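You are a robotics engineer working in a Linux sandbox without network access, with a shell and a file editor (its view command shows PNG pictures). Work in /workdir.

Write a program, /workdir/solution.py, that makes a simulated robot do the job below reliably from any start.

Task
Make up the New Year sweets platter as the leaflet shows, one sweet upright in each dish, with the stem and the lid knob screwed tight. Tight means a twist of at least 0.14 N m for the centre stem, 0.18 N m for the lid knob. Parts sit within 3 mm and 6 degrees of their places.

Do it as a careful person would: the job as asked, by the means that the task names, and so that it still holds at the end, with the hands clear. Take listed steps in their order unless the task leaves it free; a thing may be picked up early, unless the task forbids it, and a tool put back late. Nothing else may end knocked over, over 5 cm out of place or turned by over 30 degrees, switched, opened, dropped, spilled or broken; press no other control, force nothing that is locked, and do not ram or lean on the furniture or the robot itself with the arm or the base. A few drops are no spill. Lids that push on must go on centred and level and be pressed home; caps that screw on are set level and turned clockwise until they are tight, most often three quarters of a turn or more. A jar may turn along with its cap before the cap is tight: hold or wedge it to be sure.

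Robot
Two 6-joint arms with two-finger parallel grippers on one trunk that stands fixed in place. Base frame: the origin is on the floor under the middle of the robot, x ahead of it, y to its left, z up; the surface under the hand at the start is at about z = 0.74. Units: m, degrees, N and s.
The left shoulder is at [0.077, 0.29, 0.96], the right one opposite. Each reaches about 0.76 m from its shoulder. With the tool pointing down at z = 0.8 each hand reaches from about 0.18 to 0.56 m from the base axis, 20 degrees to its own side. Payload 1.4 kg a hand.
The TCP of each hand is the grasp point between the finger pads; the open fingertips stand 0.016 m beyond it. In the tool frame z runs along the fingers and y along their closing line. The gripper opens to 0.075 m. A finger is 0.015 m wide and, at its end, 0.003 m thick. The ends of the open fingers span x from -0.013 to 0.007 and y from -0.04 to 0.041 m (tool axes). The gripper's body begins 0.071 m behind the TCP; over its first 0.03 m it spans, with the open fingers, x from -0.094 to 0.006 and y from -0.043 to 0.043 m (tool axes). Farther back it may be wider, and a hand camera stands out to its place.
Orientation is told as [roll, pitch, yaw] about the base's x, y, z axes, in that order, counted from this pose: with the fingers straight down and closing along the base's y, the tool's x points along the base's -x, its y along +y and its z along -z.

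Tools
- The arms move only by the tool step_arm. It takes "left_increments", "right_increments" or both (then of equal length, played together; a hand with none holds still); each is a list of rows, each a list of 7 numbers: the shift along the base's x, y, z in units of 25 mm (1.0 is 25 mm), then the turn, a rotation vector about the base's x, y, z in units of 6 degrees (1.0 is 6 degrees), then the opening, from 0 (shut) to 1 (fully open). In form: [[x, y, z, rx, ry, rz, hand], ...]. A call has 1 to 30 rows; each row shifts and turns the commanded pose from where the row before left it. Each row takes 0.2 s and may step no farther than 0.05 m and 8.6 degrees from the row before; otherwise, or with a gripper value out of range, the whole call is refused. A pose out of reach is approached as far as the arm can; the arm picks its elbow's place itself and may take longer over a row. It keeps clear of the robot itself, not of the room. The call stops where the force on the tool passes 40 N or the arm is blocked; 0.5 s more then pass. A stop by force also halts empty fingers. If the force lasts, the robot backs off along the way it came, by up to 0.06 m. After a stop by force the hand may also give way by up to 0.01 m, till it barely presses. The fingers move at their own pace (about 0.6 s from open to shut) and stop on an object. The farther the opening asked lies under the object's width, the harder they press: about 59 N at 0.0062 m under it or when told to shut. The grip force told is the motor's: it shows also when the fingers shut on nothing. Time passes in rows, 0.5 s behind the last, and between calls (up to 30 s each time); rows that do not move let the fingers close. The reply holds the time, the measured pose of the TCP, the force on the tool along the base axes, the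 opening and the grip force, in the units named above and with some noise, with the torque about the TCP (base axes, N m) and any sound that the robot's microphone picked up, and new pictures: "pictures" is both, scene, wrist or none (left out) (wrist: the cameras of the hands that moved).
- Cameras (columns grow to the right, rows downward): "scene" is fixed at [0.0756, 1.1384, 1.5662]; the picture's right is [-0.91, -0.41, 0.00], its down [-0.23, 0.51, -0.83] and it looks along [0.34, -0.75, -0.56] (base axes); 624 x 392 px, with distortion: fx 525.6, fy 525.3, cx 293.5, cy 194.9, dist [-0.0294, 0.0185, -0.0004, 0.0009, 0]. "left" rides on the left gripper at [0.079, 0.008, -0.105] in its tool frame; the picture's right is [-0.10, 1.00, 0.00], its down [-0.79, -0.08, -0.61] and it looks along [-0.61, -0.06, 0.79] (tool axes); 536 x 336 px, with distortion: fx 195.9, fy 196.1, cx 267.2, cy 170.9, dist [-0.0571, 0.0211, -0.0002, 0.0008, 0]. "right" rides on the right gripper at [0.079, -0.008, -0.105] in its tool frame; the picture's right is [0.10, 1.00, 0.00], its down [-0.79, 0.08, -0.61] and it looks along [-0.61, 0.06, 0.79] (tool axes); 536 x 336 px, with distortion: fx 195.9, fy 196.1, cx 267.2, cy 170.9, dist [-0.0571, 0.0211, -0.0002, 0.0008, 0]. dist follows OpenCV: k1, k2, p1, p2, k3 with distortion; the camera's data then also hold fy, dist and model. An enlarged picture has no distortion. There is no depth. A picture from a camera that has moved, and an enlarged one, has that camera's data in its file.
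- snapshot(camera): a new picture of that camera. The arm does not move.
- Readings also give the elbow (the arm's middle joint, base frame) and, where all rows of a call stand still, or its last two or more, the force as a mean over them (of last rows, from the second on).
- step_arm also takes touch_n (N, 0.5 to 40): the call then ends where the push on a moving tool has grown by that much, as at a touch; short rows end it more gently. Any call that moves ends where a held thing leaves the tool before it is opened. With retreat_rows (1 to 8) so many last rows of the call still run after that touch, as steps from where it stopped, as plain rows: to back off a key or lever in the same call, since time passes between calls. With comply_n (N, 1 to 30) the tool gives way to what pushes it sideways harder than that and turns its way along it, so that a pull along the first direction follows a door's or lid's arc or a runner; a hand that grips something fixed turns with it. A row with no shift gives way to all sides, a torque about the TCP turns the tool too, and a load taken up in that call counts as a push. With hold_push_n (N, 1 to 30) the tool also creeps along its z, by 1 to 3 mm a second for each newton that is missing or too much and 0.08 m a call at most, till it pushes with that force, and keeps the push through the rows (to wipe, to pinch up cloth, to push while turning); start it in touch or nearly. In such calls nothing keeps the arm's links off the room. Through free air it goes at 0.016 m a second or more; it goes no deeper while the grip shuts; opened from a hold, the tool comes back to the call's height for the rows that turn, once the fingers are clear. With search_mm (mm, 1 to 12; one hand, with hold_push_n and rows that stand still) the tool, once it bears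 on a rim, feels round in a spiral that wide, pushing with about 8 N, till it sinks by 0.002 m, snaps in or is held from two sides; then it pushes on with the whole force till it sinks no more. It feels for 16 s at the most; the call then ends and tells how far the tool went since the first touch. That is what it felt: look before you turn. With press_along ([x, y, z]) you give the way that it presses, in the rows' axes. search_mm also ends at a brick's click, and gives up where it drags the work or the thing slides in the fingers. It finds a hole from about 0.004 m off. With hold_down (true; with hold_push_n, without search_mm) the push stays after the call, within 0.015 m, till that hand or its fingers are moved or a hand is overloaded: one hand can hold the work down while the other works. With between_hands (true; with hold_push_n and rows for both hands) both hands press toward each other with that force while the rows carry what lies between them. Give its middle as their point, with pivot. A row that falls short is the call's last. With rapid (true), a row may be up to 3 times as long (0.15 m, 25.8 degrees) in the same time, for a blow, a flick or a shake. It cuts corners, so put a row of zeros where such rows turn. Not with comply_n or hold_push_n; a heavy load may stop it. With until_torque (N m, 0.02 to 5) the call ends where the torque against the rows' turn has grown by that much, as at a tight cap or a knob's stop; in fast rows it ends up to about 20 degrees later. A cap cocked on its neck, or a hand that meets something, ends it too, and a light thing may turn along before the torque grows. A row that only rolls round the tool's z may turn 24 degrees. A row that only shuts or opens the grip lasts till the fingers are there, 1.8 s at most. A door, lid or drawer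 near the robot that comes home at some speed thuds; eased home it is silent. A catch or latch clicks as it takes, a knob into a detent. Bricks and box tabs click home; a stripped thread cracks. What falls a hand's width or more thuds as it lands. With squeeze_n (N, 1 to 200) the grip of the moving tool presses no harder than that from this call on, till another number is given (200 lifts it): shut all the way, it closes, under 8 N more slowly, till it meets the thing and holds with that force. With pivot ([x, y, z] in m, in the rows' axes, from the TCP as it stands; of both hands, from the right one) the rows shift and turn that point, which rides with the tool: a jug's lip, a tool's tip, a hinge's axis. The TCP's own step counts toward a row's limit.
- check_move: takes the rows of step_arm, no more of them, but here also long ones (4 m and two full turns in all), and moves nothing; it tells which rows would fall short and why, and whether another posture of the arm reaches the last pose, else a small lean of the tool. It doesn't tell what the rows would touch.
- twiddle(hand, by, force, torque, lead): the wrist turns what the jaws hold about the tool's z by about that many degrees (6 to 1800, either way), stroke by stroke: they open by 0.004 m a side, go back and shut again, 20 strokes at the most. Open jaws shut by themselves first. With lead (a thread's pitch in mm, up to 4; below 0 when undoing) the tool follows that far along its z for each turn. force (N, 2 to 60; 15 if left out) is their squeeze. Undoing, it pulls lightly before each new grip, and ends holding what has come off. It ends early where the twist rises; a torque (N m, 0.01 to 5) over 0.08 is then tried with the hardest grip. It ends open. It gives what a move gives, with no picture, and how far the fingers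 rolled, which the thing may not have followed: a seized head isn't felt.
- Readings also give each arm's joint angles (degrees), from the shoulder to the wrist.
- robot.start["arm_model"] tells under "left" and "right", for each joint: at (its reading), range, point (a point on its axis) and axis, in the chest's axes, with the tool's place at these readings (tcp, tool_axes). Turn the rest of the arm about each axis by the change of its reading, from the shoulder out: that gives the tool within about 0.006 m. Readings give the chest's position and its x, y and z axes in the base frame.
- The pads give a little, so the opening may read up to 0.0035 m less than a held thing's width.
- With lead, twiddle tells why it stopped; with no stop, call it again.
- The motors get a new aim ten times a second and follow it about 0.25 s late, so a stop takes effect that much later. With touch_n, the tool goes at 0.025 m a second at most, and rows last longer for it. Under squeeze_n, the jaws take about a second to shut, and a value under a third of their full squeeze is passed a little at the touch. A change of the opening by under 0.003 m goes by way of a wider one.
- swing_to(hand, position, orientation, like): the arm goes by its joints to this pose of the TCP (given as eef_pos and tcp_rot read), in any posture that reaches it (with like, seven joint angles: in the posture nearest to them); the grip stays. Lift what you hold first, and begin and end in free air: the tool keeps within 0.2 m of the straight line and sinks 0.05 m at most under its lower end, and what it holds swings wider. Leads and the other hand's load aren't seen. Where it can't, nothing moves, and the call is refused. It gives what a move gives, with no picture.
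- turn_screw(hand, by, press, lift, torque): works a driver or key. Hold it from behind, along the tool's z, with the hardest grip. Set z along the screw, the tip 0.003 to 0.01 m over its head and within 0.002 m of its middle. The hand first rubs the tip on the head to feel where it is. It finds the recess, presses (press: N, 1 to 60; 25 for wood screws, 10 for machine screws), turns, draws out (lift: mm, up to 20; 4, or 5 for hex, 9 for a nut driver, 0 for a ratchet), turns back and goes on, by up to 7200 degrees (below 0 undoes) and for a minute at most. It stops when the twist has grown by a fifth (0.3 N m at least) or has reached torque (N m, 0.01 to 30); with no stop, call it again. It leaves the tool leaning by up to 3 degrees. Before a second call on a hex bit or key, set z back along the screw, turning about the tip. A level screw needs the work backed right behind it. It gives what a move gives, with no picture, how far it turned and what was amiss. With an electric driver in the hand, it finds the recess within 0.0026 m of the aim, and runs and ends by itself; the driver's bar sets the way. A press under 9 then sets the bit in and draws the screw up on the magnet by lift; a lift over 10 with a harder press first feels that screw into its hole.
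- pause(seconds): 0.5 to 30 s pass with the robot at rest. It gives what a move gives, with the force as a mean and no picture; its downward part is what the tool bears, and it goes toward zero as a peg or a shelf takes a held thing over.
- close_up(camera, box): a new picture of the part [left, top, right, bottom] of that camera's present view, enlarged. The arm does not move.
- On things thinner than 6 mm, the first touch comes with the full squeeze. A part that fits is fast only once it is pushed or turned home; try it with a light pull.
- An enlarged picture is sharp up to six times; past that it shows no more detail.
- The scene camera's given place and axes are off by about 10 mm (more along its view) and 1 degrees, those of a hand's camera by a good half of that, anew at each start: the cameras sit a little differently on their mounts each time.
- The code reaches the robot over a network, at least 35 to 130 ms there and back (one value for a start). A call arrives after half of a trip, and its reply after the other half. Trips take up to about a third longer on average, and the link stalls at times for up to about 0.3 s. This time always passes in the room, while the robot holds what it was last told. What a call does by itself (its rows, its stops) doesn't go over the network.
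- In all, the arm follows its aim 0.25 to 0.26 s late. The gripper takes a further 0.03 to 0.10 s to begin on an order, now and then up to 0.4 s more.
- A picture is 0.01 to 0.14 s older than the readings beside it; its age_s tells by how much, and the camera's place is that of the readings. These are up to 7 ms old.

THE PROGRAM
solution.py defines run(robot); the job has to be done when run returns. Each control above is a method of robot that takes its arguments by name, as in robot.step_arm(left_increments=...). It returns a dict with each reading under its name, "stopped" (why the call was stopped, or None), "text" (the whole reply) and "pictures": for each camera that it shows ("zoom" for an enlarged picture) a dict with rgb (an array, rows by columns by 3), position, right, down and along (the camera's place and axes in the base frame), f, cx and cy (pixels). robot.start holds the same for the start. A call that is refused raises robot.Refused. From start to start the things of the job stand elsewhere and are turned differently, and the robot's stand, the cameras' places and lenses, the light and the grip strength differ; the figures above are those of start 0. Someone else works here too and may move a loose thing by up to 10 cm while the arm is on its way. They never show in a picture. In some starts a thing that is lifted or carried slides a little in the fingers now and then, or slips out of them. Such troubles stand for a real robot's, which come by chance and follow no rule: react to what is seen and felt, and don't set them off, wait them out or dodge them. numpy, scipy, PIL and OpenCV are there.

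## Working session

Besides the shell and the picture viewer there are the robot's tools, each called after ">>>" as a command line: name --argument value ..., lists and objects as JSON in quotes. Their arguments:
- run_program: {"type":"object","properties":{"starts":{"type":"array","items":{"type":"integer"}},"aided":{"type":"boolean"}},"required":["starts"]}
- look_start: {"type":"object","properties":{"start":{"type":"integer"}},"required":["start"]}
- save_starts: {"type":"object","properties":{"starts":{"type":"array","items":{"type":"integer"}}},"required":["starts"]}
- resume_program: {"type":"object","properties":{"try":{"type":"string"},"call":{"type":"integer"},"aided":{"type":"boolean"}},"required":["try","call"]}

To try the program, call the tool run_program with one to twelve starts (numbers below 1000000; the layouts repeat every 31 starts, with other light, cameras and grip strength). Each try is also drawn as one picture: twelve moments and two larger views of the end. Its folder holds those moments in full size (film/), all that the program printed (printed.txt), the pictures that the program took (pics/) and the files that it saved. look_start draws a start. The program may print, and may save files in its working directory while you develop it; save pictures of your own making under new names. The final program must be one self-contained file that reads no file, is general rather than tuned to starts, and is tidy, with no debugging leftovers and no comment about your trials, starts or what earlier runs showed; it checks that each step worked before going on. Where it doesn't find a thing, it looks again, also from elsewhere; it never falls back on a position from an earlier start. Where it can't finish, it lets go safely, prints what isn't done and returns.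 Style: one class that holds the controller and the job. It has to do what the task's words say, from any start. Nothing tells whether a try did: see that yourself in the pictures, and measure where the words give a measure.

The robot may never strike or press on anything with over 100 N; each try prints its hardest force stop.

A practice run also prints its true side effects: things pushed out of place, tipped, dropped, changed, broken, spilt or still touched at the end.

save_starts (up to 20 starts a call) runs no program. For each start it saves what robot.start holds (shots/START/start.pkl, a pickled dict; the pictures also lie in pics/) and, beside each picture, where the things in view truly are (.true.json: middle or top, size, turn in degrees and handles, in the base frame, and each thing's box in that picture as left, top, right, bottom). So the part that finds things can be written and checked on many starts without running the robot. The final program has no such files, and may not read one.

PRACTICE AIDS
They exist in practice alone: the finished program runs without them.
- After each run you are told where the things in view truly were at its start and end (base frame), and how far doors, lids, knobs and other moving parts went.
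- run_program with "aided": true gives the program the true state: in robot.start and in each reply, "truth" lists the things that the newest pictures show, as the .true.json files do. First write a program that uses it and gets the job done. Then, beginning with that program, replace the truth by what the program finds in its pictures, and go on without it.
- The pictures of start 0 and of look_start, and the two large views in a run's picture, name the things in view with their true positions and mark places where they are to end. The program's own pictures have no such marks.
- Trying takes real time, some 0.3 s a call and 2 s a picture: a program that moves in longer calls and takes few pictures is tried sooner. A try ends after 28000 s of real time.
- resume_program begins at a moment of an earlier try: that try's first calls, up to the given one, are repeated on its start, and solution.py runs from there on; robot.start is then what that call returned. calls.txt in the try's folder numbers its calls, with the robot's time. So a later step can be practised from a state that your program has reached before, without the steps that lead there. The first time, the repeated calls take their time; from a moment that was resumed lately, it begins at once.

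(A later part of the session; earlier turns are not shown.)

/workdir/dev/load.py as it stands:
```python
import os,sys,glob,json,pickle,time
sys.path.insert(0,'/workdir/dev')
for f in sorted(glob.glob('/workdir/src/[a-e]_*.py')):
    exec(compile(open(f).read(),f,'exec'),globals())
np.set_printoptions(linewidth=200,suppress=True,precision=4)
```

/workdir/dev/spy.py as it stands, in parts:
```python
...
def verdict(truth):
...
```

>>> run_program --starts '[373,374,375,377,378,379,380,383,384,385,388,391]'

```text
start 373: the program ran to its end; ended at 2097 s after 1058 calls; force stops 0; side effects: none; picture: runs/031_start373/film.png
truly, at the start (base frame, m): round platter middle [0.555, -0.04, 0.752], turned -90.0 degrees; cream petal dish middle [0.397, 0.147, 0.752], turned 0.0 degrees; jelly cup middle [0.341, 0.055, 0.756], turned 62.0 degrees; green petal dish middle [0.393, 0.431, 0.752], turned -107.0 degrees; chocolate ingot middle [0.363, -0.022, 0.755], turned 147.0 degrees; cream petal dish middle [0.617, 0.169, 0.752], turned 169.0 degrees; jelly cup middle [0.375, -0.164, 0.756], turned 136.0 degrees; green petal dish middle [0.435, 0.297, 0.752], turned 166.0 degrees; chocolate ingot middle [0.624, -0.218, 0.755], turned 164.0 degrees; cream petal dish middle [0.768, 0.255, 0.752], turned -9.0 degrees; jelly cup middle [0.372, -0.291, 0.756], turned 63.0 degrees; green petal dish middle [0.606, 0.446, 0.752], turned 28.0 degrees; chocolate ingot middle [0.445, -0.419, 0.755], turned 103.0 degrees; platter lid middle [0.677, -0.413, 0.766], turned -1.0 degrees; centre stem middle [0.528, -0.259, 0.774], turned -131.0 degrees; lid knob middle [0.371, -0.531, 0.753], turned 115.0 degrees
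truly, at the end (base frame, m): round platter middle [0.408, -0.027, 0.752], turned -99.0 degrees; cream petal dish middle [0.473, -0.037, 0.758], turned -98.0 degrees; jelly cup middle [0.38, 0.039, 0.766], turned -153.0 degrees; green petal dish middle [0.431, -0.09, 0.758], turned -158.0 degrees; chocolate ingot middle [0.453, 0.028, 0.765], turned 145.0 degrees; cream petal dish middle [0.383, 0.035, 0.758], turned 22.0 degrees; jelly cup middle [0.362, -0.083, 0.766], turned 97.0 degrees; green petal dish middle [0.341, -0.017, 0.758], turned 82.0 degrees; chocolate ingot middle [0.433, -0.094, 0.765], turned -159.0 degrees; cream petal dish middle [0.366, -0.079, 0.758], turned 142.0 degrees; jelly cup middle [0.479, -0.038, 0.766], turned 130.0 degrees; green petal dish middle [0.448, 0.025, 0.758], turned -39.0 degrees; chocolate ingot middle [0.336, -0.017, 0.765], turned -97.0 degrees; platter lid middle [0.407, -0.028, 0.782], turned -73.0 degrees; centre stem middle [0.408, -0.027, 0.786], turned -30.0 degrees; lid knob middle [0.408, -0.027, 0.821], turned 106.0 degrees
Trying again: the jelly cup is not where it was.
Trying again: the chocolate ingot doesn't sit in its place.
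The platter is made up.

start 374: the program ran to its end; ended at 2027 s after 1029 calls; force stops 0; side effects: none; picture: runs/031_start374/film.png
truly, at the start (base frame, m): round platter middle [0.504, 0.12, 0.752], turned -86.0 degrees; cream petal dish middle [0.346, 0.355, 0.752], turned 99.0 degrees; jelly cup middle [0.305, 0.204, 0.756], turned 103.0 degrees; green petal dish middle [0.347, 0.597, 0.752], turned 79.0 degrees; chocolate ingot middle [0.31, 0.105, 0.755], turned -63.0 degrees; cream petal dish middle [0.5, 0.343, 0.752], turned 94.0 degrees; jelly cup middle [0.398, -0.121, 0.756], turned -20.0 degrees; green petal dish middle [0.506, 0.511, 0.752], turned -89.0 degrees; chocolate ingot middle [0.592, -0.08, 0.755], turned 4.0 degrees; cream petal dish middle [0.605, 0.325, 0.752], turned 90.0 degrees; jelly cup middle [0.335, -0.043, 0.756], turned -4.0 degrees; green petal dish middle [0.673, 0.53, 0.752], turned 175.0 degrees; chocolate ingot middle [0.474, -0.211, 0.755], turned -54.0 degrees; platter lid middle [0.666, -0.258, 0.766], turned -4.0 degrees; centre stem middle [0.345, -0.203, 0.774], turned -84.0 degrees; lid knob middle [0.405, -0.323, 0.753], turned 162.0 degrees
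truly, at the end (base frame, m): round platter middle [0.415, 0.038, 0.752], turned -93.0 degrees; cream petal dish middle [0.481, 0.034, 0.758], turned -93.0 degrees; jelly cup middle [0.383, 0.102, 0.766], turned 147.0 degrees; green petal dish middle [0.451, 0.094, 0.758], turned -34.0 degrees; chocolate ingot middle [0.455, 0.099, 0.765], turned -33.0 degrees; cream petal dish middle [0.384, 0.097, 0.758], turned 27.0 degrees; jelly cup middle [0.376, -0.023, 0.766], turned -70.0 degrees; green petal dish middle [0.348, 0.041, 0.758], turned 87.0 degrees; chocolate ingot middle [0.448, -0.027, 0.765], turned 27.0 degrees; cream petal dish middle [0.378, -0.018, 0.758], turned 147.0 degrees; jelly cup middle [0.487, 0.034, 0.766], turned -24.0 degrees; green petal dish middle [0.445, -0.021, 0.758], turned -153.0 degrees; chocolate ingot middle [0.344, 0.041, 0.765], turned 88.0 degrees; platter lid middle [0.415, 0.037, 0.782], turned 160.0 degrees; centre stem middle [0.415, 0.038, 0.786], turned 6.0 degrees; lid knob middle [0.415, 0.038, 0.821], turned 122.0 degrees
Trying again: the jelly cup is not where it was.
The platter is made up.

start 375: the program ran to its end; ended at 1814 s after 977 calls; force stops 0; side effects: none; picture: runs/031_start375/film.png
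truly, at the start (base frame, m): round platter middle [0.447, -0.031, 0.752], turned -91.0 degrees; cream petal dish middle [0.302, 0.204, 0.752], turned 179.0 degrees; jelly cup middle [0.261, 0.049, 0.756], turned -29.0 degrees; green petal dish middle [0.285, 0.341, 0.752], turned 166.0 degrees; chocolate ingot middle [0.248, -0.042, 0.755], turned -91.0 degrees; cream petal dish middle [0.447, 0.21, 0.752], turned 90.0 degrees; jelly cup middle [0.261, -0.178, 0.756], turned -152.0 degrees; green petal dish middle [0.418, 0.355, 0.752], turned 90.0 degrees; chocolate ingot middle [0.333, -0.544, 0.755], turned -76.0 degrees; cream petal dish middle [0.555, 0.175, 0.752], turned 90.0 degrees; jelly cup middle [0.28, -0.272, 0.756], turned -127.0 degrees; green petal dish middle [0.575, 0.365, 0.752], turned 139.0 degrees; chocolate ingot middle [0.294, -0.358, 0.755], turned 21.0 degrees; platter lid middle [0.465, -0.365, 0.766], turned -90.0 degrees; centre stem middle [0.679, -0.304, 0.774], turned 123.0 degrees; lid knob middle [0.304, -0.416, 0.753], turned 174.0 degrees
truly, at the end (base frame, m): round platter middle [0.422, 0.008, 0.752], turned -96.0 degrees; cream petal dish middle [0.489, 0.0, 0.758], turned -96.0 degrees; jelly cup middle [0.493, 0.001, 0.766], turned -34.0 degrees; green petal dish middle [0.449, -0.053, 0.758], turned -156.0 degrees; chocolate ingot middle [0.464, 0.066, 0.765], turned -36.0 degrees; cream petal dish middle [0.394, 0.07, 0.758], turned 23.0 degrees; jelly cup middle [0.394, 0.074, 0.766], turned 127.0 degrees; green petal dish middle [0.461, 0.063, 0.758], turned -37.0 degrees; chocolate ingot middle [0.349, 0.015, 0.765], turned 84.0 degrees; cream petal dish middle [0.382, -0.046, 0.758], turned 144.0 degrees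; jelly cup middle [0.38, -0.05, 0.766], turned 165.0 degrees; green petal dish middle [0.356, 0.016, 0.758], turned 84.0 degrees; chocolate ingot middle [0.451, -0.059, 0.765], turned 24.0 degrees; platter lid middle [0.422, 0.007, 0.782], turned -97.0 degrees; centre stem middle [0.422, 0.008, 0.786], turned 136.0 degrees; lid knob middle [0.422, 0.008, 0.821], turned 167.0 degrees
Trying again: the chocolate ingot doesn't sit in its place.
The platter is made up.

start 377: the program ran to its end; ended at 1939 s after 1034 calls; force stops 0; side effects: none; picture: runs/031_start377/film.png
truly, at the start (base frame, m): round platter middle [0.501, 0.067, 0.752], turned -90.0 degrees; cream petal dish middle [0.335, 0.28, 0.752], turned 101.0 degrees; jelly cup middle [0.318, 0.116, 0.756], turned 159.0 degrees; green petal dish middle [0.351, 0.469, 0.752], turned -68.0 degrees; chocolate ingot middle [0.481, -0.097, 0.755], turned -169.0 degrees; cream petal dish middle [0.452, 0.282, 0.752], turned 79.0 degrees; jelly cup middle [0.36, -0.111, 0.756], turned -100.0 degrees; green petal dish middle [0.504, 0.51, 0.752], turned -81.0 degrees; chocolate ingot middle [0.286, -0.1, 0.755], turned 127.0 degrees; cream petal dish middle [0.584, 0.265, 0.752], turned 83.0 degrees; jelly cup middle [0.314, -0.182, 0.756], turned -94.0 degrees; green petal dish middle [0.632, 0.406, 0.752], turned -60.0 degrees; chocolate ingot middle [0.342, -0.289, 0.755], turned 99.0 degrees; platter lid middle [0.513, -0.28, 0.766], turned -92.0 degrees; centre stem middle [0.586, -0.095, 0.774], turned 48.0 degrees; lid knob middle [0.325, -0.373, 0.753], turned 156.0 degrees
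truly, at the end (base frame, m): round platter middle [0.405, 0.051, 0.752], turned -87.0 degrees; cream petal dish middle [0.369, 0.108, 0.758], turned 32.0 degrees; jelly cup middle [0.366, 0.113, 0.766], turned 159.0 degrees; green petal dish middle [0.435, 0.11, 0.758], turned -27.0 degrees; chocolate ingot middle [0.333, 0.047, 0.765], turned -88.0 degrees; cream petal dish middle [0.47, 0.054, 0.758], turned -87.0 degrees; jelly cup middle [0.478, 0.054, 0.766], turned -101.0 degrees; green petal dish middle [0.338, 0.049, 0.758], turned 92.0 degrees; chocolate ingot middle [0.439, 0.115, 0.765], turned 152.0 degrees; cream petal dish middle [0.374, -0.008, 0.758], turned 153.0 degrees; jelly cup middle [0.371, -0.012, 0.766], turned -139.0 degrees; green petal dish middle [0.44, -0.006, 0.758], turned -147.0 degrees; chocolate ingot middle [0.443, -0.01, 0.765], turned -149.0 degrees; platter lid middle [0.405, 0.051, 0.782], turned 17.0 degrees; centre stem middle [0.405, 0.051, 0.786], turned 138.0 degrees; lid knob middle [0.405, 0.051, 0.821], turned -100.0 degrees
The platter is made up.

start 378: the program ran to its end; ended at 1968 s after 1037 calls; force stops 0; side effects: none; picture: runs/031_start378/film.png
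truly, at the start (base frame, m): round platter middle [0.505, 0.013, 0.752], turned -91.0 degrees; cream petal dish middle [0.331, 0.216, 0.752], turned 144.0 degrees; jelly cup middle [0.324, 0.075, 0.756], turned -106.0 degrees; green petal dish middle [0.363, 0.42, 0.752], turned 82.0 degrees; chocolate ingot middle [0.308, -0.013, 0.755], turned 16.0 degrees; cream petal dish middle [0.512, 0.223, 0.752], turned -12.0 degrees; jelly cup middle [0.31, -0.228, 0.756], turned -55.0 degrees; green petal dish middle [0.474, 0.412, 0.752], turned -91.0 degrees; chocolate ingot middle [0.392, -0.164, 0.755], turned -84.0 degrees; cream petal dish middle [0.736, 0.301, 0.752], turned 86.0 degrees; jelly cup middle [0.303, -0.11, 0.756], turned 45.0 degrees; green petal dish middle [0.633, 0.488, 0.752], turned -79.0 degrees; chocolate ingot middle [0.327, -0.336, 0.755], turned -101.0 degrees; platter lid middle [0.571, -0.41, 0.766], turned -166.0 degrees; centre stem middle [0.492, -0.189, 0.774], turned 17.0 degrees; lid knob middle [0.309, -0.435, 0.753], turned 106.0 degrees
truly, at the end (base frame, m): round platter middle [0.409, 0.025, 0.752], turned -97.0 degrees; cream petal dish middle [0.382, 0.087, 0.758], turned 23.0 degrees; jelly cup middle [0.481, 0.017, 0.766], turned 138.0 degrees; green petal dish middle [0.45, 0.08, 0.758], turned -37.0 degrees; chocolate ingot middle [0.338, 0.035, 0.765], turned 82.0 degrees; cream petal dish middle [0.477, 0.017, 0.758], turned -98.0 degrees; jelly cup middle [0.365, -0.032, 0.766], turned -95.0 degrees; green petal dish middle [0.343, 0.034, 0.758], turned 83.0 degrees; chocolate ingot middle [0.438, -0.04, 0.765], turned -158.0 degrees; cream petal dish middle [0.369, -0.028, 0.758], turned 144.0 degrees;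 jelly cup middle [0.381, 0.09, 0.766], turned 158.0 degrees; green petal dish middle [0.436, -0.036, 0.758], turned -157.0 degrees; chocolate ingot middle [0.453, 0.082, 0.765], turned -37.0 degrees; platter lid middle [0.409, 0.024, 0.782], turned -177.0 degrees; centre stem middle [0.409, 0.025, 0.786], turned -23.0 degrees; lid knob middle [0.409, 0.025, 0.821], turned 96.0 degrees
The platter is made up.

start 379: the program ran to its end; ended at 1923 s after 1000 calls; force stops 0; side effects: none; picture: runs/031_start379/film.png
truly, at the start (base frame, m): round platter middle [0.505, 0.071, 0.752], turned -93.0 degrees; cream petal dish middle [0.353, 0.291, 0.752], turned 88.0 degrees; jelly cup middle [0.308, 0.146, 0.756], turned -117.0 degrees; green petal dish middle [0.361, 0.432, 0.752], turned 105.0 degrees; chocolate ingot middle [0.524, -0.13, 0.755], turned -29.0 degrees; cream petal dish middle [0.485, 0.278, 0.752], turned 93.0 degrees; jelly cup middle [0.326, -0.012, 0.756], turned -63.0 degrees; green petal dish middle [0.493, 0.431, 0.752], turned -82.0 degrees; chocolate ingot middle [0.3, 0.059, 0.755], turned 22.0 degrees; cream petal dish middle [0.592, 0.266, 0.752], turned 92.0 degrees; jelly cup middle [0.336, -0.167, 0.756], turned -37.0 degrees; green petal dish middle [0.705, 0.5, 0.752], turned -167.0 degrees; chocolate ingot middle [0.336, -0.276, 0.755], turned -122.0 degrees; platter lid middle [0.511, -0.338, 0.766], turned 93.0 degrees; centre stem middle [0.604, -0.128, 0.774], turned -121.0 degrees; lid knob middle [0.417, -0.088, 0.753], turned -160.0 degrees
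truly, at the end (base frame, m): round platter middle [0.419, 0.046, 0.752], turned -99.0 degrees; cream petal dish middle [0.394, 0.108, 0.758], turned 21.0 degrees; jelly cup middle [0.393, 0.114, 0.766], turned -52.0 degrees; green petal dish middle [0.461, 0.098, 0.758], turned -39.0 degrees; chocolate ingot middle [0.347, 0.058, 0.765], turned 82.0 degrees; cream petal dish middle [0.485, 0.036, 0.758], turned -99.0 degrees; jelly cup middle [0.49, 0.034, 0.766], turned -43.0 degrees; green petal dish middle [0.353, 0.057, 0.758], turned 82.0 degrees; chocolate ingot middle [0.464, 0.101, 0.765], turned -39.0 degrees; cream petal dish middle [0.376, -0.006, 0.758], turned 141.0 degrees; jelly cup middle [0.373, -0.01, 0.766], turned -93.0 degrees; green petal dish middle [0.442, -0.016, 0.758], turned -159.0 degrees; chocolate ingot middle [0.445, -0.021, 0.765], turned -159.0 degrees; platter lid middle [0.419, 0.045, 0.782], turned 78.0 degrees; centre stem middle [0.419, 0.046, 0.786], turned -38.0 degrees; lid knob middle [0.419, 0.046, 0.821], turned -36.0 degrees
Trying again: the cream dish doesn't sit in its place.
Trying again: the chocolate ingot doesn't sit in its place.
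The platter is made up.

start 380: the program ran to its end; ended at 1956 s after 999 calls; force stops 0; side effects: none; picture: runs/031_start380/film.png
truly, at the start (base frame, m): round platter middle [0.555, 0.06, 0.752], turned -90.0 degrees; cream petal dish middle [0.404, 0.273, 0.752], turned -28.0 degrees; jelly cup middle [0.381, 0.156, 0.756], turned 19.0 degrees; green petal dish middle [0.39, 0.416, 0.752], turned -92.0 degrees; chocolate ingot middle [0.376, 0.079, 0.755], turned -130.0 degrees; cream petal dish middle [0.538, 0.283, 0.752], turned 85.0 degrees; jelly cup middle [0.368, -0.049, 0.756], turned 22.0 degrees; green petal dish middle [0.518, 0.426, 0.752], turned 129.0 degrees; chocolate ingot middle [0.584, -0.115, 0.755], turned 172.0 degrees; cream petal dish middle [0.654, 0.343, 0.752], turned -179.0 degrees; jelly cup middle [0.39, -0.462, 0.756], turned 60.0 degrees; green petal dish middle [0.695, 0.505, 0.752], turned -38.0 degrees; chocolate ingot middle [0.357, -0.371, 0.755], turned 58.0 degrees; platter lid middle [0.605, -0.345, 0.766], turned -133.0 degrees; centre stem middle [0.662, -0.117, 0.774], turned -110.0 degrees; lid knob middle [0.441, -0.13, 0.753], turned 46.0 degrees
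truly, at the end (base frame, m): round platter middle [0.439, 0.033, 0.752], turned -90.0 degrees; cream petal dish middle [0.505, 0.033, 0.758], turned -90.0 degrees; jelly cup middle [0.511, 0.033, 0.766], turned 29.0 degrees; green petal dish middle [0.474, 0.091, 0.758], turned -30.0 degrees; chocolate ingot middle [0.475, 0.095, 0.765], turned 152.0 degrees; cream petal dish middle [0.405, 0.091, 0.758], turned 30.0 degrees; jelly cup middle [0.405, 0.095, 0.766], turned 69.0 degrees; green petal dish middle [0.372, 0.034, 0.758], turned 90.0 degrees; chocolate ingot middle [0.475, -0.029, 0.765], turned -152.0 degrees; cream petal dish middle [0.405, -0.024, 0.758], turned 150.0 degrees; jelly cup middle [0.402, -0.028, 0.766], turned 46.0 degrees; green petal dish middle [0.473, -0.024, 0.758], turned -151.0 degrees; chocolate ingot middle [0.367, 0.032, 0.765], turned 90.0 degrees; platter lid middle [0.439, 0.033, 0.782], turned -119.0 degrees; centre stem middle [0.439, 0.033, 0.786], turned 160.0 degrees; lid knob middle [0.439, 0.033, 0.821], turned 62.0 degrees
The platter is made up.

start 383: the program ran to its end; ended at 2199 s after 1190 calls; force stops 0; side effects: none; picture: runs/031_start383/film.png
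truly, at the start (base frame, m): round platter middle [0.505, 0.01, 0.752], turned -90.0 degrees; cream petal dish middle [0.351, 0.256, 0.752], turned 92.0 degrees; jelly cup middle [0.313, 0.142, 0.756], turned -108.0 degrees; green petal dish middle [0.391, 0.502, 0.752], turned 169.0 degrees; chocolate ingot middle [0.304, -0.005, 0.755], turned -70.0 degrees; cream petal dish middle [0.501, 0.236, 0.752], turned 88.0 degrees; jelly cup middle [0.409, -0.148, 0.756], turned -92.0 degrees; green petal dish middle [0.471, 0.375, 0.752], turned -84.0 degrees; chocolate ingot middle [0.535, -0.156, 0.755], turned 115.0 degrees; cream petal dish middle [0.605, 0.225, 0.752], turned 90.0 degrees; jelly cup middle [0.353, -0.274, 0.756], turned 22.0 degrees; green petal dish middle [0.598, 0.413, 0.752], turned -164.0 degrees; chocolate ingot middle [0.444, -0.515, 0.755], turned 138.0 degrees; platter lid middle [0.515, -0.315, 0.766], turned -90.0 degrees; centre stem middle [0.709, -0.224, 0.774], turned -133.0 degrees; lid knob middle [0.293, -0.367, 0.753], turned 2.0 degrees
truly, at the end (base frame, m): round platter middle [0.395, 0.028, 0.752], turned -91.0 degrees; cream petal dish middle [0.462, 0.028, 0.758], turned -91.0 degrees; jelly cup middle [0.467, 0.026, 0.766], turned 132.0 degrees; green petal dish middle [0.329, 0.029, 0.758], turned 90.0 degrees; chocolate ingot middle [0.431, 0.088, 0.765], turned 151.0 degrees; cream petal dish middle [0.362, 0.085, 0.758], turned 29.0 degrees; jelly cup middle [0.358, -0.035, 0.766], turned 104.0 degrees; green petal dish middle [0.429, 0.086, 0.758], turned -30.0 degrees; chocolate ingot middle [0.43, -0.035, 0.765], turned -151.0 degrees; cream petal dish middle [0.36, -0.03, 0.758], turned 149.0 degrees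; jelly cup middle [0.359, 0.09, 0.766], turned 52.0 degrees; green petal dish middle [0.428, -0.031, 0.758], turned -151.0 degrees; chocolate ingot middle [0.323, 0.028, 0.765], turned -93.0 degrees; platter lid middle [0.395, 0.027, 0.782], turned 19.0 degrees; centre stem middle [0.395, 0.028, 0.786], turned 54.0 degrees; lid knob middle [0.395, 0.028, 0.821], turned 139.0 degrees
Trying again: a cream dish turned out not to be in place.
Trying again: stopped in row 10 (left hand): the held thing left the tool; the commanded pose is now the measured one.
Trying again: the jelly cup doesn't sit in its place.
Trying again: the chocolate ingot doesn't sit in its place.
The platter is made up.

start 384: the program ran to its end; ended at 2048 s after 1066 calls; force stops 0; side effects: none; picture: runs/031_start384/film.png
truly, at the start (base frame, m): round platter middle [0.485, 0.024, 0.752], turned -88.0 degrees; cream petal dish middle [0.304, 0.271, 0.752], turned -80.0 degrees; jelly cup middle [0.307, 0.114, 0.756], turned -2.0 degrees; green petal dish middle [0.358, 0.44, 0.752], turned -178.0 degrees; chocolate ingot middle [0.313, -0.137, 0.755], turned -73.0 degrees; cream petal dish middle [0.457, 0.231, 0.752], turned -69.0 degrees; jelly cup middle [0.32, 0.017, 0.756], turned 3.0 degrees; green petal dish middle [0.509, 0.395, 0.752], turned -103.0 degrees; chocolate ingot middle [0.515, -0.175, 0.755], turned -122.0 degrees; cream petal dish middle [0.605, 0.225, 0.752], turned 90.0 degrees; jelly cup middle [0.294, -0.251, 0.756], turned 59.0 degrees; green petal dish middle [0.7, 0.416, 0.752], turned 86.0 degrees; chocolate ingot middle [0.276, -0.327, 0.755], turned 118.0 degrees; platter lid middle [0.544, -0.369, 0.766], turned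 -2.0 degrees; centre stem middle [0.45, -0.213, 0.774], turned -143.0 degrees; lid knob middle [0.352, -0.391, 0.753], turned 128.0 degrees
truly, at the end (base frame, m): round platter middle [0.423, 0.035, 0.752], turned -91.0 degrees; cream petal dish middle [0.39, 0.093, 0.758], turned 29.0 degrees; jelly cup middle [0.387, 0.097, 0.766], turned 28.0 degrees; green petal dish middle [0.356, 0.037, 0.758], turned 89.0 degrees; chocolate ingot middle [0.46, 0.095, 0.765], turned -32.0 degrees; cream petal dish middle [0.489, 0.033, 0.758], turned -91.0 degrees; jelly cup middle [0.496, 0.034, 0.766], turned -103.0 degrees; green petal dish middle [0.457, 0.091, 0.758], turned -31.0 degrees; chocolate ingot middle [0.457, -0.028, 0.765], turned -153.0 degrees; cream petal dish middle [0.388, -0.023, 0.758], turned 149.0 degrees; jelly cup middle [0.387, -0.028, 0.766], turned -21.0 degrees; green petal dish middle [0.455, -0.024, 0.758], turned -150.0 degrees; chocolate ingot middle [0.351, 0.034, 0.765], turned -89.0 degrees; platter lid middle [0.422, 0.034, 0.782], turned 116.0 degrees; centre stem middle [0.423, 0.035, 0.786], turned -52.0 degrees; lid knob middle [0.423, 0.035, 0.821], turned -129.0 degrees
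Trying again: the chocolate ingot is not where it was.
Trying again: the chocolate ingot doesn't sit in its place.
Trying again: the chocolate ingot doesn't sit in its place.
The platter is made up.

start 385: the program ran to its end; ended at 2035 s after 1039 calls; force stops 0; side effects: none; picture: runs/031_start385/film.png
truly, at the start (base frame, m): round platter middle [0.505, 0.11, 0.752], turned -90.0 degrees; cream petal dish middle [0.303, 0.364, 0.752], turned -29.0 degrees; jelly cup middle [0.336, 0.251, 0.756], turned 30.0 degrees; green petal dish middle [0.346, 0.545, 0.752], turned -151.0 degrees; chocolate ingot middle [0.333, 0.169, 0.755], turned -33.0 degrees; cream petal dish middle [0.504, 0.326, 0.752], turned -123.0 degrees; jelly cup middle [0.321, 0.003, 0.756], turned -93.0 degrees; green petal dish middle [0.474, 0.493, 0.752], turned -95.0 degrees; chocolate ingot middle [0.361, -0.185, 0.755], turned 93.0 degrees; cream petal dish middle [0.765, 0.398, 0.752], turned 90.0 degrees; jelly cup middle [0.463, -0.07, 0.756], turned -16.0 degrees; green petal dish middle [0.639, 0.457, 0.752], turned -77.0 degrees; chocolate ingot middle [0.353, -0.289, 0.755], turned -69.0 degrees; platter lid middle [0.544, -0.255, 0.766], turned 0.0 degrees; centre stem middle [0.601, -0.049, 0.774], turned -167.0 degrees; lid knob middle [0.368, -0.067, 0.753], turned -73.0 degrees
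truly, at the end (base frame, m): round platter middle [0.416, 0.031, 0.752], turned -95.0 degrees; cream petal dish middle [0.481, 0.025, 0.758], turned -95.0 degrees; jelly cup middle [0.385, 0.096, 0.766], turned 88.0 degrees; green petal dish middle [0.349, 0.037, 0.758], turned 85.0 degrees; chocolate ingot middle [0.458, 0.089, 0.765], turned -35.0 degrees; cream petal dish middle [0.387, 0.091, 0.758], turned 25.0 degrees; jelly cup middle [0.487, 0.025, 0.766], turned 166.0 degrees; green petal dish middle [0.454, 0.086, 0.758], turned -35.0 degrees; chocolate ingot middle [0.344, 0.037, 0.765], turned 85.0 degrees; cream petal dish middle [0.378, -0.023, 0.758], turned 145.0 degrees; jelly cup middle [0.375, -0.027, 0.766], turned 98.0 degrees; green petal dish middle [0.444, -0.03, 0.758], turned -155.0 degrees; chocolate ingot middle [0.447, -0.035, 0.765], turned 25.0 degrees; platter lid middle [0.415, 0.03, 0.782], turned 89.0 degrees; centre stem middle [0.416, 0.031, 0.786], turned -39.0 degrees; lid knob middle [0.416, 0.031, 0.821], turned 164.0 degrees
Trying again: the lid is not where it was.
The platter is made up.

start 388: the program ran to its end; ended at 2074 s after 1076 calls; force stops 0; side effects: none; picture: runs/031_start388/film.png
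truly, at the start (base frame, m): round platter middle [0.455, 0.16, 0.752], turned -90.0 degrees; cream petal dish middle [0.332, 0.374, 0.752], turned 97.0 degrees; jelly cup middle [0.265, 0.265, 0.756], turned -102.0 degrees; green petal dish middle [0.294, 0.525, 0.752], turned -31.0 degrees; chocolate ingot middle [0.287, 0.181, 0.755], turned 9.0 degrees; cream petal dish middle [0.454, 0.359, 0.752], turned 88.0 degrees; jelly cup middle [0.297, 0.069, 0.756], turned -92.0 degrees; green petal dish middle [0.44, 0.563, 0.752], turned -95.0 degrees; chocolate ingot middle [0.518, -0.103, 0.755], turned -38.0 degrees; cream petal dish middle [0.555, 0.375, 0.752], turned 90.0 degrees; jelly cup middle [0.311, -0.019, 0.756], turned 145.0 degrees; green petal dish middle [0.673, 0.495, 0.752], turned 113.0 degrees; chocolate ingot middle [0.381, -0.106, 0.755], turned -113.0 degrees; platter lid middle [0.493, -0.27, 0.766], turned 178.0 degrees; centre stem middle [0.473, -0.038, 0.774], turned 123.0 degrees; lid knob middle [0.237, -0.236, 0.753], turned -115.0 degrees
truly, at the end (base frame, m): round platter middle [0.406, 0.045, 0.752], turned -89.0 degrees; cream petal dish middle [0.373, -0.013, 0.758], turned 151.0 degrees; jelly cup middle [0.37, -0.018, 0.766], turned -42.0 degrees; green petal dish middle [0.438, 0.104, 0.758], turned -30.0 degrees; chocolate ingot middle [0.441, 0.107, 0.765], turned -31.0 degrees; cream petal dish middle [0.474, 0.045, 0.758], turned -90.0 degrees; jelly cup middle [0.37, 0.107, 0.766], turned 61.0 degrees; green petal dish middle [0.339, 0.046, 0.758], turned 91.0 degrees; chocolate ingot middle [0.443, -0.017, 0.765], turned 31.0 degrees; cream petal dish middle [0.371, 0.102, 0.758], turned 30.0 degrees; jelly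 cup middle [0.478, 0.044, 0.766], turned 40.0 degrees; green petal dish middle [0.44, -0.013, 0.758], turned -149.0 degrees; chocolate ingot middle [0.333, 0.045, 0.765], turned -91.0 degrees; platter lid middle [0.405, 0.045, 0.782], turned 160.0 degrees; centre stem middle [0.406, 0.045, 0.786], turned -137.0 degrees; lid knob middle [0.406, 0.045, 0.821], turned -101.0 degrees
Trying again: the green dish doesn't go in.
The platter is made up.

start 391: the program ran to its end; ended at 1967 s after 1029 calls; force stops 0; side effects: none; picture: runs/031_start391/film.png
truly, at the start (base frame, m): round platter middle [0.539, 0.014, 0.752], turned -90.0 degrees; cream petal dish middle [0.396, 0.245, 0.752], turned 110.0 degrees; jelly cup middle [0.369, -0.003, 0.756], turned 53.0 degrees; green petal dish middle [0.402, 0.42, 0.752], turned -94.0 degrees; chocolate ingot middle [0.484, -0.154, 0.755], turned -64.0 degrees; cream petal dish middle [0.524, 0.229, 0.752], turned 87.0 degrees; jelly cup middle [0.621, -0.19, 0.756], turned -78.0 degrees; green petal dish middle [0.526, 0.365, 0.752], turned -90.0 degrees; chocolate ingot middle [0.387, -0.19, 0.755], turned -100.0 degrees; cream petal dish middle [0.66, 0.306, 0.752], turned -62.0 degrees; jelly cup middle [0.477, -0.351, 0.756], turned 109.0 degrees; green petal dish middle [0.693, 0.483, 0.752], turned -78.0 degrees; chocolate ingot middle [0.361, -0.356, 0.755], turned 121.0 degrees; platter lid middle [0.707, -0.407, 0.766], turned 140.0 degrees; centre stem middle [0.452, -0.284, 0.774], turned 53.0 degrees; lid knob middle [0.389, -0.496, 0.753], turned -55.0 degrees
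truly, at the end (base frame, m): round platter middle [0.445, 0.029, 0.752], turned -94.0 degrees; cream petal dish middle [0.406, -0.026, 0.758], turned 146.0 degrees; jelly cup middle [0.516, 0.024, 0.766], turned -25.0 degrees; green petal dish middle [0.483, 0.084, 0.758], turned -34.0 degrees; chocolate ingot middle [0.477, -0.036, 0.765], turned 26.0 degrees; cream petal dish middle [0.415, 0.088, 0.758], turned 26.0 degrees; jelly cup middle [0.405, -0.031, 0.766], turned -69.0 degrees; green petal dish middle [0.378, 0.034, 0.758], turned 85.0 degrees; chocolate ingot middle [0.374, 0.033, 0.765], turned -94.0 degrees; cream petal dish middle [0.512, 0.024, 0.758], turned -95.0 degrees; jelly cup middle [0.413, 0.093, 0.766], turned 149.0 degrees; green petal dish middle [0.474, -0.03, 0.758], turned -154.0 degrees; chocolate ingot middle [0.486, 0.087, 0.765], turned -34.0 degrees; platter lid middle [0.445, 0.029, 0.782], turned -52.0 degrees; centre stem middle [0.445, 0.029, 0.786], turned 153.0 degrees; lid knob middle [0.445, 0.029, 0.821], turned 61.0 degrees
Trying again: the chocolate ingot doesn't sit in its place.
The platter is made up.
```

```bash
cd /workdir; head -c 700 tmp/end030.txt; echo; cat dev/verdict.py; ls runs/031_start373
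```

```text
300: 404 -28 752 -89; 469 -28 758 -89; 366 34 766 -68; 436 29 758 -29; 439 34 765 -29; 370 29 758 31; 368 -92 766 55; 336 -29 758 92; 440 -90 765 -150; 370 -87 758 151; 474 -27 766 12; 437 -87 758 -150; 330 -29 765 92; 403 -28 782 -151; 404 -28 786 124; 404 -28 821 51
305: 443 24 752 -91; 509 23 758 -90; 513 24 766 -53; 476 82 758 -31; 478 -38 765 -149; 409 82 758 30; 407 88 766 1; 375 25 758 90; 480 85 765 -29; 408 -34 758 149; 405 -38 766 41; 475 -35 758 -150; 372 24 765 -89; 444 24 782 141; 443 24 786 138; 443 24 821 -40
310: 431 28 752 -103; 496 11 758 -103; 410 96 766 -171; 477 76 758 -43; 360 45 765 78; 385 -21 758 137; 502 12 766 103; 365 43 758 77; 480 79 765 139; 410 92 758 17; 382 
"""verdict.py FILE: lines 'start: x y yaw | then 15 x "x y z yaw" (mm) in printout order' -> offsets from the seats"""
import sys
exec(open('/workdir/dev/load.py').read())
ORDER=['cream','jelly','green','ingot']*3+['lid','stem','knob']
ZOK=dict(cream=758,green=758,jelly=766,ingot=765,stem=786,lid=782,knob=821)
for line in open(sys.argv[1]):
    if ':' not in line: continue
    name,rest=line.split(':');rows=[list(map(float,r.split())) for r in rest.split(';')]
    p=rows[0];P=standing(np.array(p[:2])/1e3,wrapped((p[3]+90)*DEG,2*np.pi/3));T={}
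    assert len(rows)==16,(name,len(rows))
    for k,r in zip(ORDER,rows[1:]): T.setdefault(k,[]).append(r)
    out=[];worst=0;bad=0
    for s in seats():
        G=P@s.T;t=min(T[s.kind],key=lambda t:np.hypot(*(np.array(t[:2])-G[:2,3]*1e3)))
        d=np.hypot(*(np.array(t[:2])-G[:2,3]*1e3));z=t[2]-ZOK[s.kind];f=KINDS[s.kind].folds
        y=0 if f==24 else wrapped(t[3]+(90 if s.kind in('cream','green') else 0)-heading(G)/DEG,360/f)
        b=d>3 or abs(z)>1.5 or abs(y)>6;bad+=b;worst=max(worst,d);out.append(f'{s.kind[:2]} {d:.1f}'+(f'/{y:.0f}' if abs(y)>2.5 else '')+(' BAD' if b else ''))
    print(name,'bad',bad,'worst %.1f'%worst,'|',', '.join(out))
calls.txt
film
film.png
pics
printed.txt
solution.py
```

```bash
cd /workdir; cat > tmp/end031.txt <<'EOF'
373: 408 -27 752 -99; 473 -37 758 -98; 380 39 766 -153; 431 -90 758 -158; 453 28 765 145; 383 35 758 22; 362 -83 766 97; 341 -17 758 82; 433 -94 765 -159; 366 -79 758 142; 479 -38 766 130; 448 25 758 -39; 336 -17 765 -97; 407 -28 782 -73; 408 -27 786 -30; 408 -27 821 106
374: 415 38 752 -93; 481 34 758 -93; 383 102 766 147; 451 94 758 -34; 455 99 765 -33; 384 97 758 27; 376 -23 766 -70; 348 41 758 87; 448 -27 765 27; 378 -18 758 147; 487 34 766 -24; 445 -21 758 -153; 344 41 765 88; 415 37 782 160; 415 38 786 6; 415 38 821 122
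375: 422 8 752 -96; 489 0 758 -96; 493 1 766 -34; 449 -53 758 -156; 464 66 765 -36; 394 70 758 23; 394 74 766 127; 461 63 758 -37; 349 15 765 84; 382 -46 758 144; 380 -50 766 165; 356 16 758 84; 451 -59 765 24; 422 7 782 -97; 422 8 786 136; 422 8 821 167
377: 405 51 752 -87; 369 108 758 32; 366 113 766 159; 435 110 758 -27; 333 47 765 -88; 470 54 758 -87; 478 54 766 -101; 338 49 758 92; 439 115 765 152; 374 -8 758 153; 371 -12 766 -139; 440 -6 758 -147; 443 -10 765 -149; 405 51 782 17; 405 51 786 138; 405 51 821 -100
378: 409 25 752 -97; 382 87 758 23; 481 17 766 138; 450 80 758 -37; 338 35 765 82; 477 17 758 -98; 365 -32 766 -95; 343 34 758 83; 438 -40 765 -158; 369 -28 758 144; 381 90 766 158; 436 -36 758 -157; 453 82 765 -37; 409 24 782 -177; 409 25 786 -23; 409 25 821 96
379: 419 46 752 -99; 394 108 758 21; 393 114 766 -52; 461 98 758 -39; 347 58 765 82; 485 36 758 -99; 490 34 766 -43; 353 57 758 82; 464 101 765 -39; 376 -6 758 141; 373 -10 766 -93; 442 -16 758 -159; 445 -21 765 -159; 419 45 782 78; 419 46 786 -38; 419 46 821 -36
380: 439 33 752 -90; 505 33 758 -90; 511 33 766 29; 474 91 758 -30; 475 95 765 152; 405 91 758 30; 405 95 766 69; 372 34 758 90; 475 -29 765 -152; 405 -24 758 150; 402 -28 766 46; 473 -24 758 -151; 367 32 765 90; 439 33 782 -119; 439 33 786 160; 439 33 821 62
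383: 395 28 752 -91; 462 28 758 -91; 467 26 766 132; 329 29 758 90; 431 88 765 151; 362 85 758 29; 358 -35 766 104; 429 86 758 -30; 430 -35 765 -151; 360 -30 758 149; 359 90 766 52; 428 -31 758 -151; 323 28 765 -93; 395 27 782 19; 395 28 786 54; 395 28 821 139
384: 423 35 752 -91; 390 93 758 29; 387 97 766 28; 356 37 758 89; 460 95 765 -32; 489 33 758 -91; 496 34 766 -103; 457 91 758 -31; 457 -28 765 -153; 388 -23 758 149; 387 -28 766 -21; 455 -24 758 -150; 351 34 765 -89; 422 34 782 116; 423 35 786 -52; 423 35 821 -129
385: 416 31 752 -95; 481 25 758 -95; 385 96 766 88; 349 37 758 85; 458 89 765 -35; 387 91 758 25; 487 25 766 166; 454 86 758 -35; 344 37 765 85; 378 -23 758 145; 375 -27 766 98; 444 -30 758 -155; 447 -35 765 25; 415 30 782 89; 416 31 786 -39; 416 31 821 164
388: 406 45 752 -89; 373 -13 758 151; 370 -18 766 -42; 438 104 758 -30; 441 107 765 -31; 474 45 758 -90; 370 107 766 61; 339 46 758 91; 443 -17 765 31; 371 102 758 30; 478 44 766 40; 440 -13 758 -149; 333 45 765 -91; 405 45 782 160; 406 45 786 -137; 406 45 821 -101
391: 445 29 752 -94; 406 -26 758 146; 516 24 766 -25; 483 84 758 -34; 477 -36 765 26; 415 88 758 26; 405 -31 766 -69; 378 34 758 85; 374 33 765 -94; 512 24 758 -95; 413 93 766 149; 474 -30 758 -154; 486 87 765 -34; 445 29 782 -52; 445 29 786 153; 445 29 821 61
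EOF
python3 dev/verdict.py tmp/end031.txt; for d in runs/031_*; do cmp $d/solution.py solution.py || echo diff $d; done; cat dev/report.py; python3 dev/report.py 031
```

```text
373 bad 0 worst 2.5 | st 0.0, li 1.4, kn 0.0, cr 0.8, je 0.3, gr 1.9, in 1.0/4, cr 1.2, je 2.5, gr 1.4, in 1.5, cr 0.4, je 0.7, gr 1.2, in 0.8
374 bad 0 worst 1.2 | st 0.0, li 1.0, kn 0.0, cr 0.7, je 0.3, gr 0.3, in 1.0, cr 0.8, je 0.7, gr 0.8, in 1.2, cr 0.8, je 0.7, gr 0.3, in 0.9
375 bad 0 worst 1.6 | st 0.0, li 1.0, kn 0.0, cr 1.4, je 0.8, gr 1.2, in 0.4, cr 1.6, je 1.3, gr 1.1, in 1.5, cr 0.9, je 0.4, gr 0.3, in 1.3
377 bad 0 worst 1.7 | st 0.0, li 0.0, kn 0.0, cr 1.5, je 1.3, gr 0.3, in 1.3, cr 1.2, je 1.6, gr 1.6, in 0.3, cr 0.8, je 1.7, gr 1.7, in 1.4
378 bad 0 worst 2.1 | st 0.0, li 1.0, kn 0.0, cr 2.0, je 0.9, gr 2.1, in 0.8, cr 1.3, je 1.3, gr 0.9, in 1.3, cr 0.1, je 0.8, gr 1.0, in 1.5
379 bad 0 worst 1.2 | st 0.0, li 1.0, kn 0.0, cr 0.5, je 0.7, gr 0.4, in 1.0, cr 1.2, je 0.8, gr 0.7, in 1.2, cr 1.2, je 0.7, gr 0.8, in 0.3
380 bad 0 worst 2.0 | st 0.0, li 0.0, kn 0.0, cr 0.5, je 0.0, gr 1.8, in 0.4, cr 0.9, je 2.0, gr 1.1, in 1.0, cr 1.0, je 1.7, gr 1.0, in 0.4
383 bad 0 worst 2.0 | st 0.0, li 1.0, kn 0.0, cr 1.3, je 0.7, gr 1.0, in 2.0, cr 1.4, je 1.5, gr 0.5, in 1.3, cr 1.2, je 1.3, gr 1.1, in 0.1
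384 bad 0 worst 2.3 | st 0.0, li 1.4, kn 0.0, cr 1.0, je 1.0, gr 1.0, in 1.7, cr 0.8, je 1.5, gr 1.0, in 2.3, cr 1.2, je 1.7, gr 0.9, in 0.9
385 bad 0 worst 1.4 | st 0.0, li 1.4, kn 0.0, cr 1.3, je 0.8, gr 0.5, in 1.2, cr 0.9, je 0.6, gr 0.8, in 0.4, cr 0.5, je 1.0, gr 0.7, in 0.9
388 bad 0 worst 2.3 | st 0.0, li 1.0, kn 0.0, cr 1.9, je 2.3, gr 0.9, in 1.0, cr 0.7, je 1.1, gr 2.2, in 1.6, cr 0.8, je 1.1, gr 1.0, in 0.3
391 bad 0 worst 1.8 | st 0.0, li 0.0, kn 0.0, cr 0.8, je 0.8, gr 0.8, in 1.8, cr 1.1, je 0.8, gr 0.8, in 1.3, cr 1.8, je 0.4, gr 0.8, in 0.5
"""report.py NNN: mishaps, stops and verdict of each try; tmp/v.png overlays first and last film frames (leaflet check)."""
import sys,glob,re,cv2,numpy as np
ims=[]
for d in sorted(glob.glob(f'/workdir/runs/{sys.argv[1]}_start*'),key=lambda d:int(d.split('start')[-1])):
    try: L=open(d+'/out.txt').read().split('\n')
    except OSError: L=open(d+'/printed.txt').read().split('\n');L=['0 0 PRINT '+l for l in L if l]
    print('==',d.split('/')[-1],'carries',sum(' carry ' in l for l in L),L[-2] if len(L)>1 else '')
    for l in L:
        if re.search('PRINT|VERDICT|!!|Error',l) and 'torque grew' not in l: print('  ',re.sub(' +',' ',l).replace('PRINT ','').replace('Trying again: ','').replace('; the commanded pose is now the measured one','')[:230])
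    F=sorted(glob.glob(d+'/film/*.png'));a,b=cv2.imread(F[0]),cv2.imread(F[-1]);im=cv2.resize(cv2.addWeighted(a,.4,b,.6,0)[20:330,80:480],None,fx=.9,fy=.9);cv2.putText(im,d.split('start')[-1],(5,20),0,.7,(0,255,255),2);ims.append(im)
ims+=[ims[0]*0]*(-len(ims)%4);cv2.imwrite('/workdir/tmp/v.png',np.vstack([np.hstack(ims[k:k+4]) for k in range(0,len(ims),4)]))
== 031_start373 carries 0 0 0 PRINT Trying again: the chocolate ingot doesn't sit in its place.
   0 0 the jelly cup is not where it was.
   0 0 the chocolate ingot doesn't sit in its place.
   0 0 The platter is made up.
== 031_start374 carries 0 0 0 PRINT Trying again: the jelly cup is not where it was.
   0 0 the jelly cup is not where it was.
   0 0 The platter is made up.
== 031_start375 carries 0 0 0 PRINT Trying again: the chocolate ingot doesn't sit in its place.
   0 0 the chocolate ingot doesn't sit in its place.
   0 0 The platter is made up.
== 031_start377 carries 0 
   0 0 The platter is made up.
== 031_start378 carries 0 
   0 0 The platter is made up.
== 031_start379 carries 0 0 0 PRINT Trying again: the chocolate ingot doesn't sit in its place.
   0 0 the cream dish doesn't sit in its place.
   0 0 the chocolate ingot doesn't sit in its place.
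   0 0 The platter is made up.
== 031_start380 carries 0 
   0 0 The platter is made up.
== 031_start383 carries 0 0 0 PRINT Trying again: the chocolate ingot doesn't sit in its place.
   0 0 a cream dish turned out not to be in place.
   0 0 stopped in row 10 (left hand): the held thing left the tool.
   0 0 the jelly cup doesn't sit in its place.
   0 0 the chocolate ingot doesn't sit in its place.
   0 0 The platter is made up.
== 031_start384 carries 0 0 0 PRINT Trying again: the chocolate ingot doesn't sit in its place.
   0 0 the chocolate ingot is not where it was.
   0 0 the chocolate ingot doesn't sit in its place.
   0 0 the chocolate ingot doesn't sit in its place.
   0 0 The platter is made up.
== 031_start385 carries 0 0 0 PRINT Trying again: the lid is not where it was.
   0 0 the lid is not where it was.
   0 0 The platter is made up.
== 031_start388 carries 0 0 0 PRINT Trying again: the green dish doesn't go in.
   0 0 the green dish doesn't go in.
   0 0 The platter is made up.
== 031_start391 carries 0 0 0 PRINT Trying again: the chocolate ingot doesn't sit in its place.
   0 0 the chocolate ingot doesn't sit in its place.
   0 0 The platter is made up.
```

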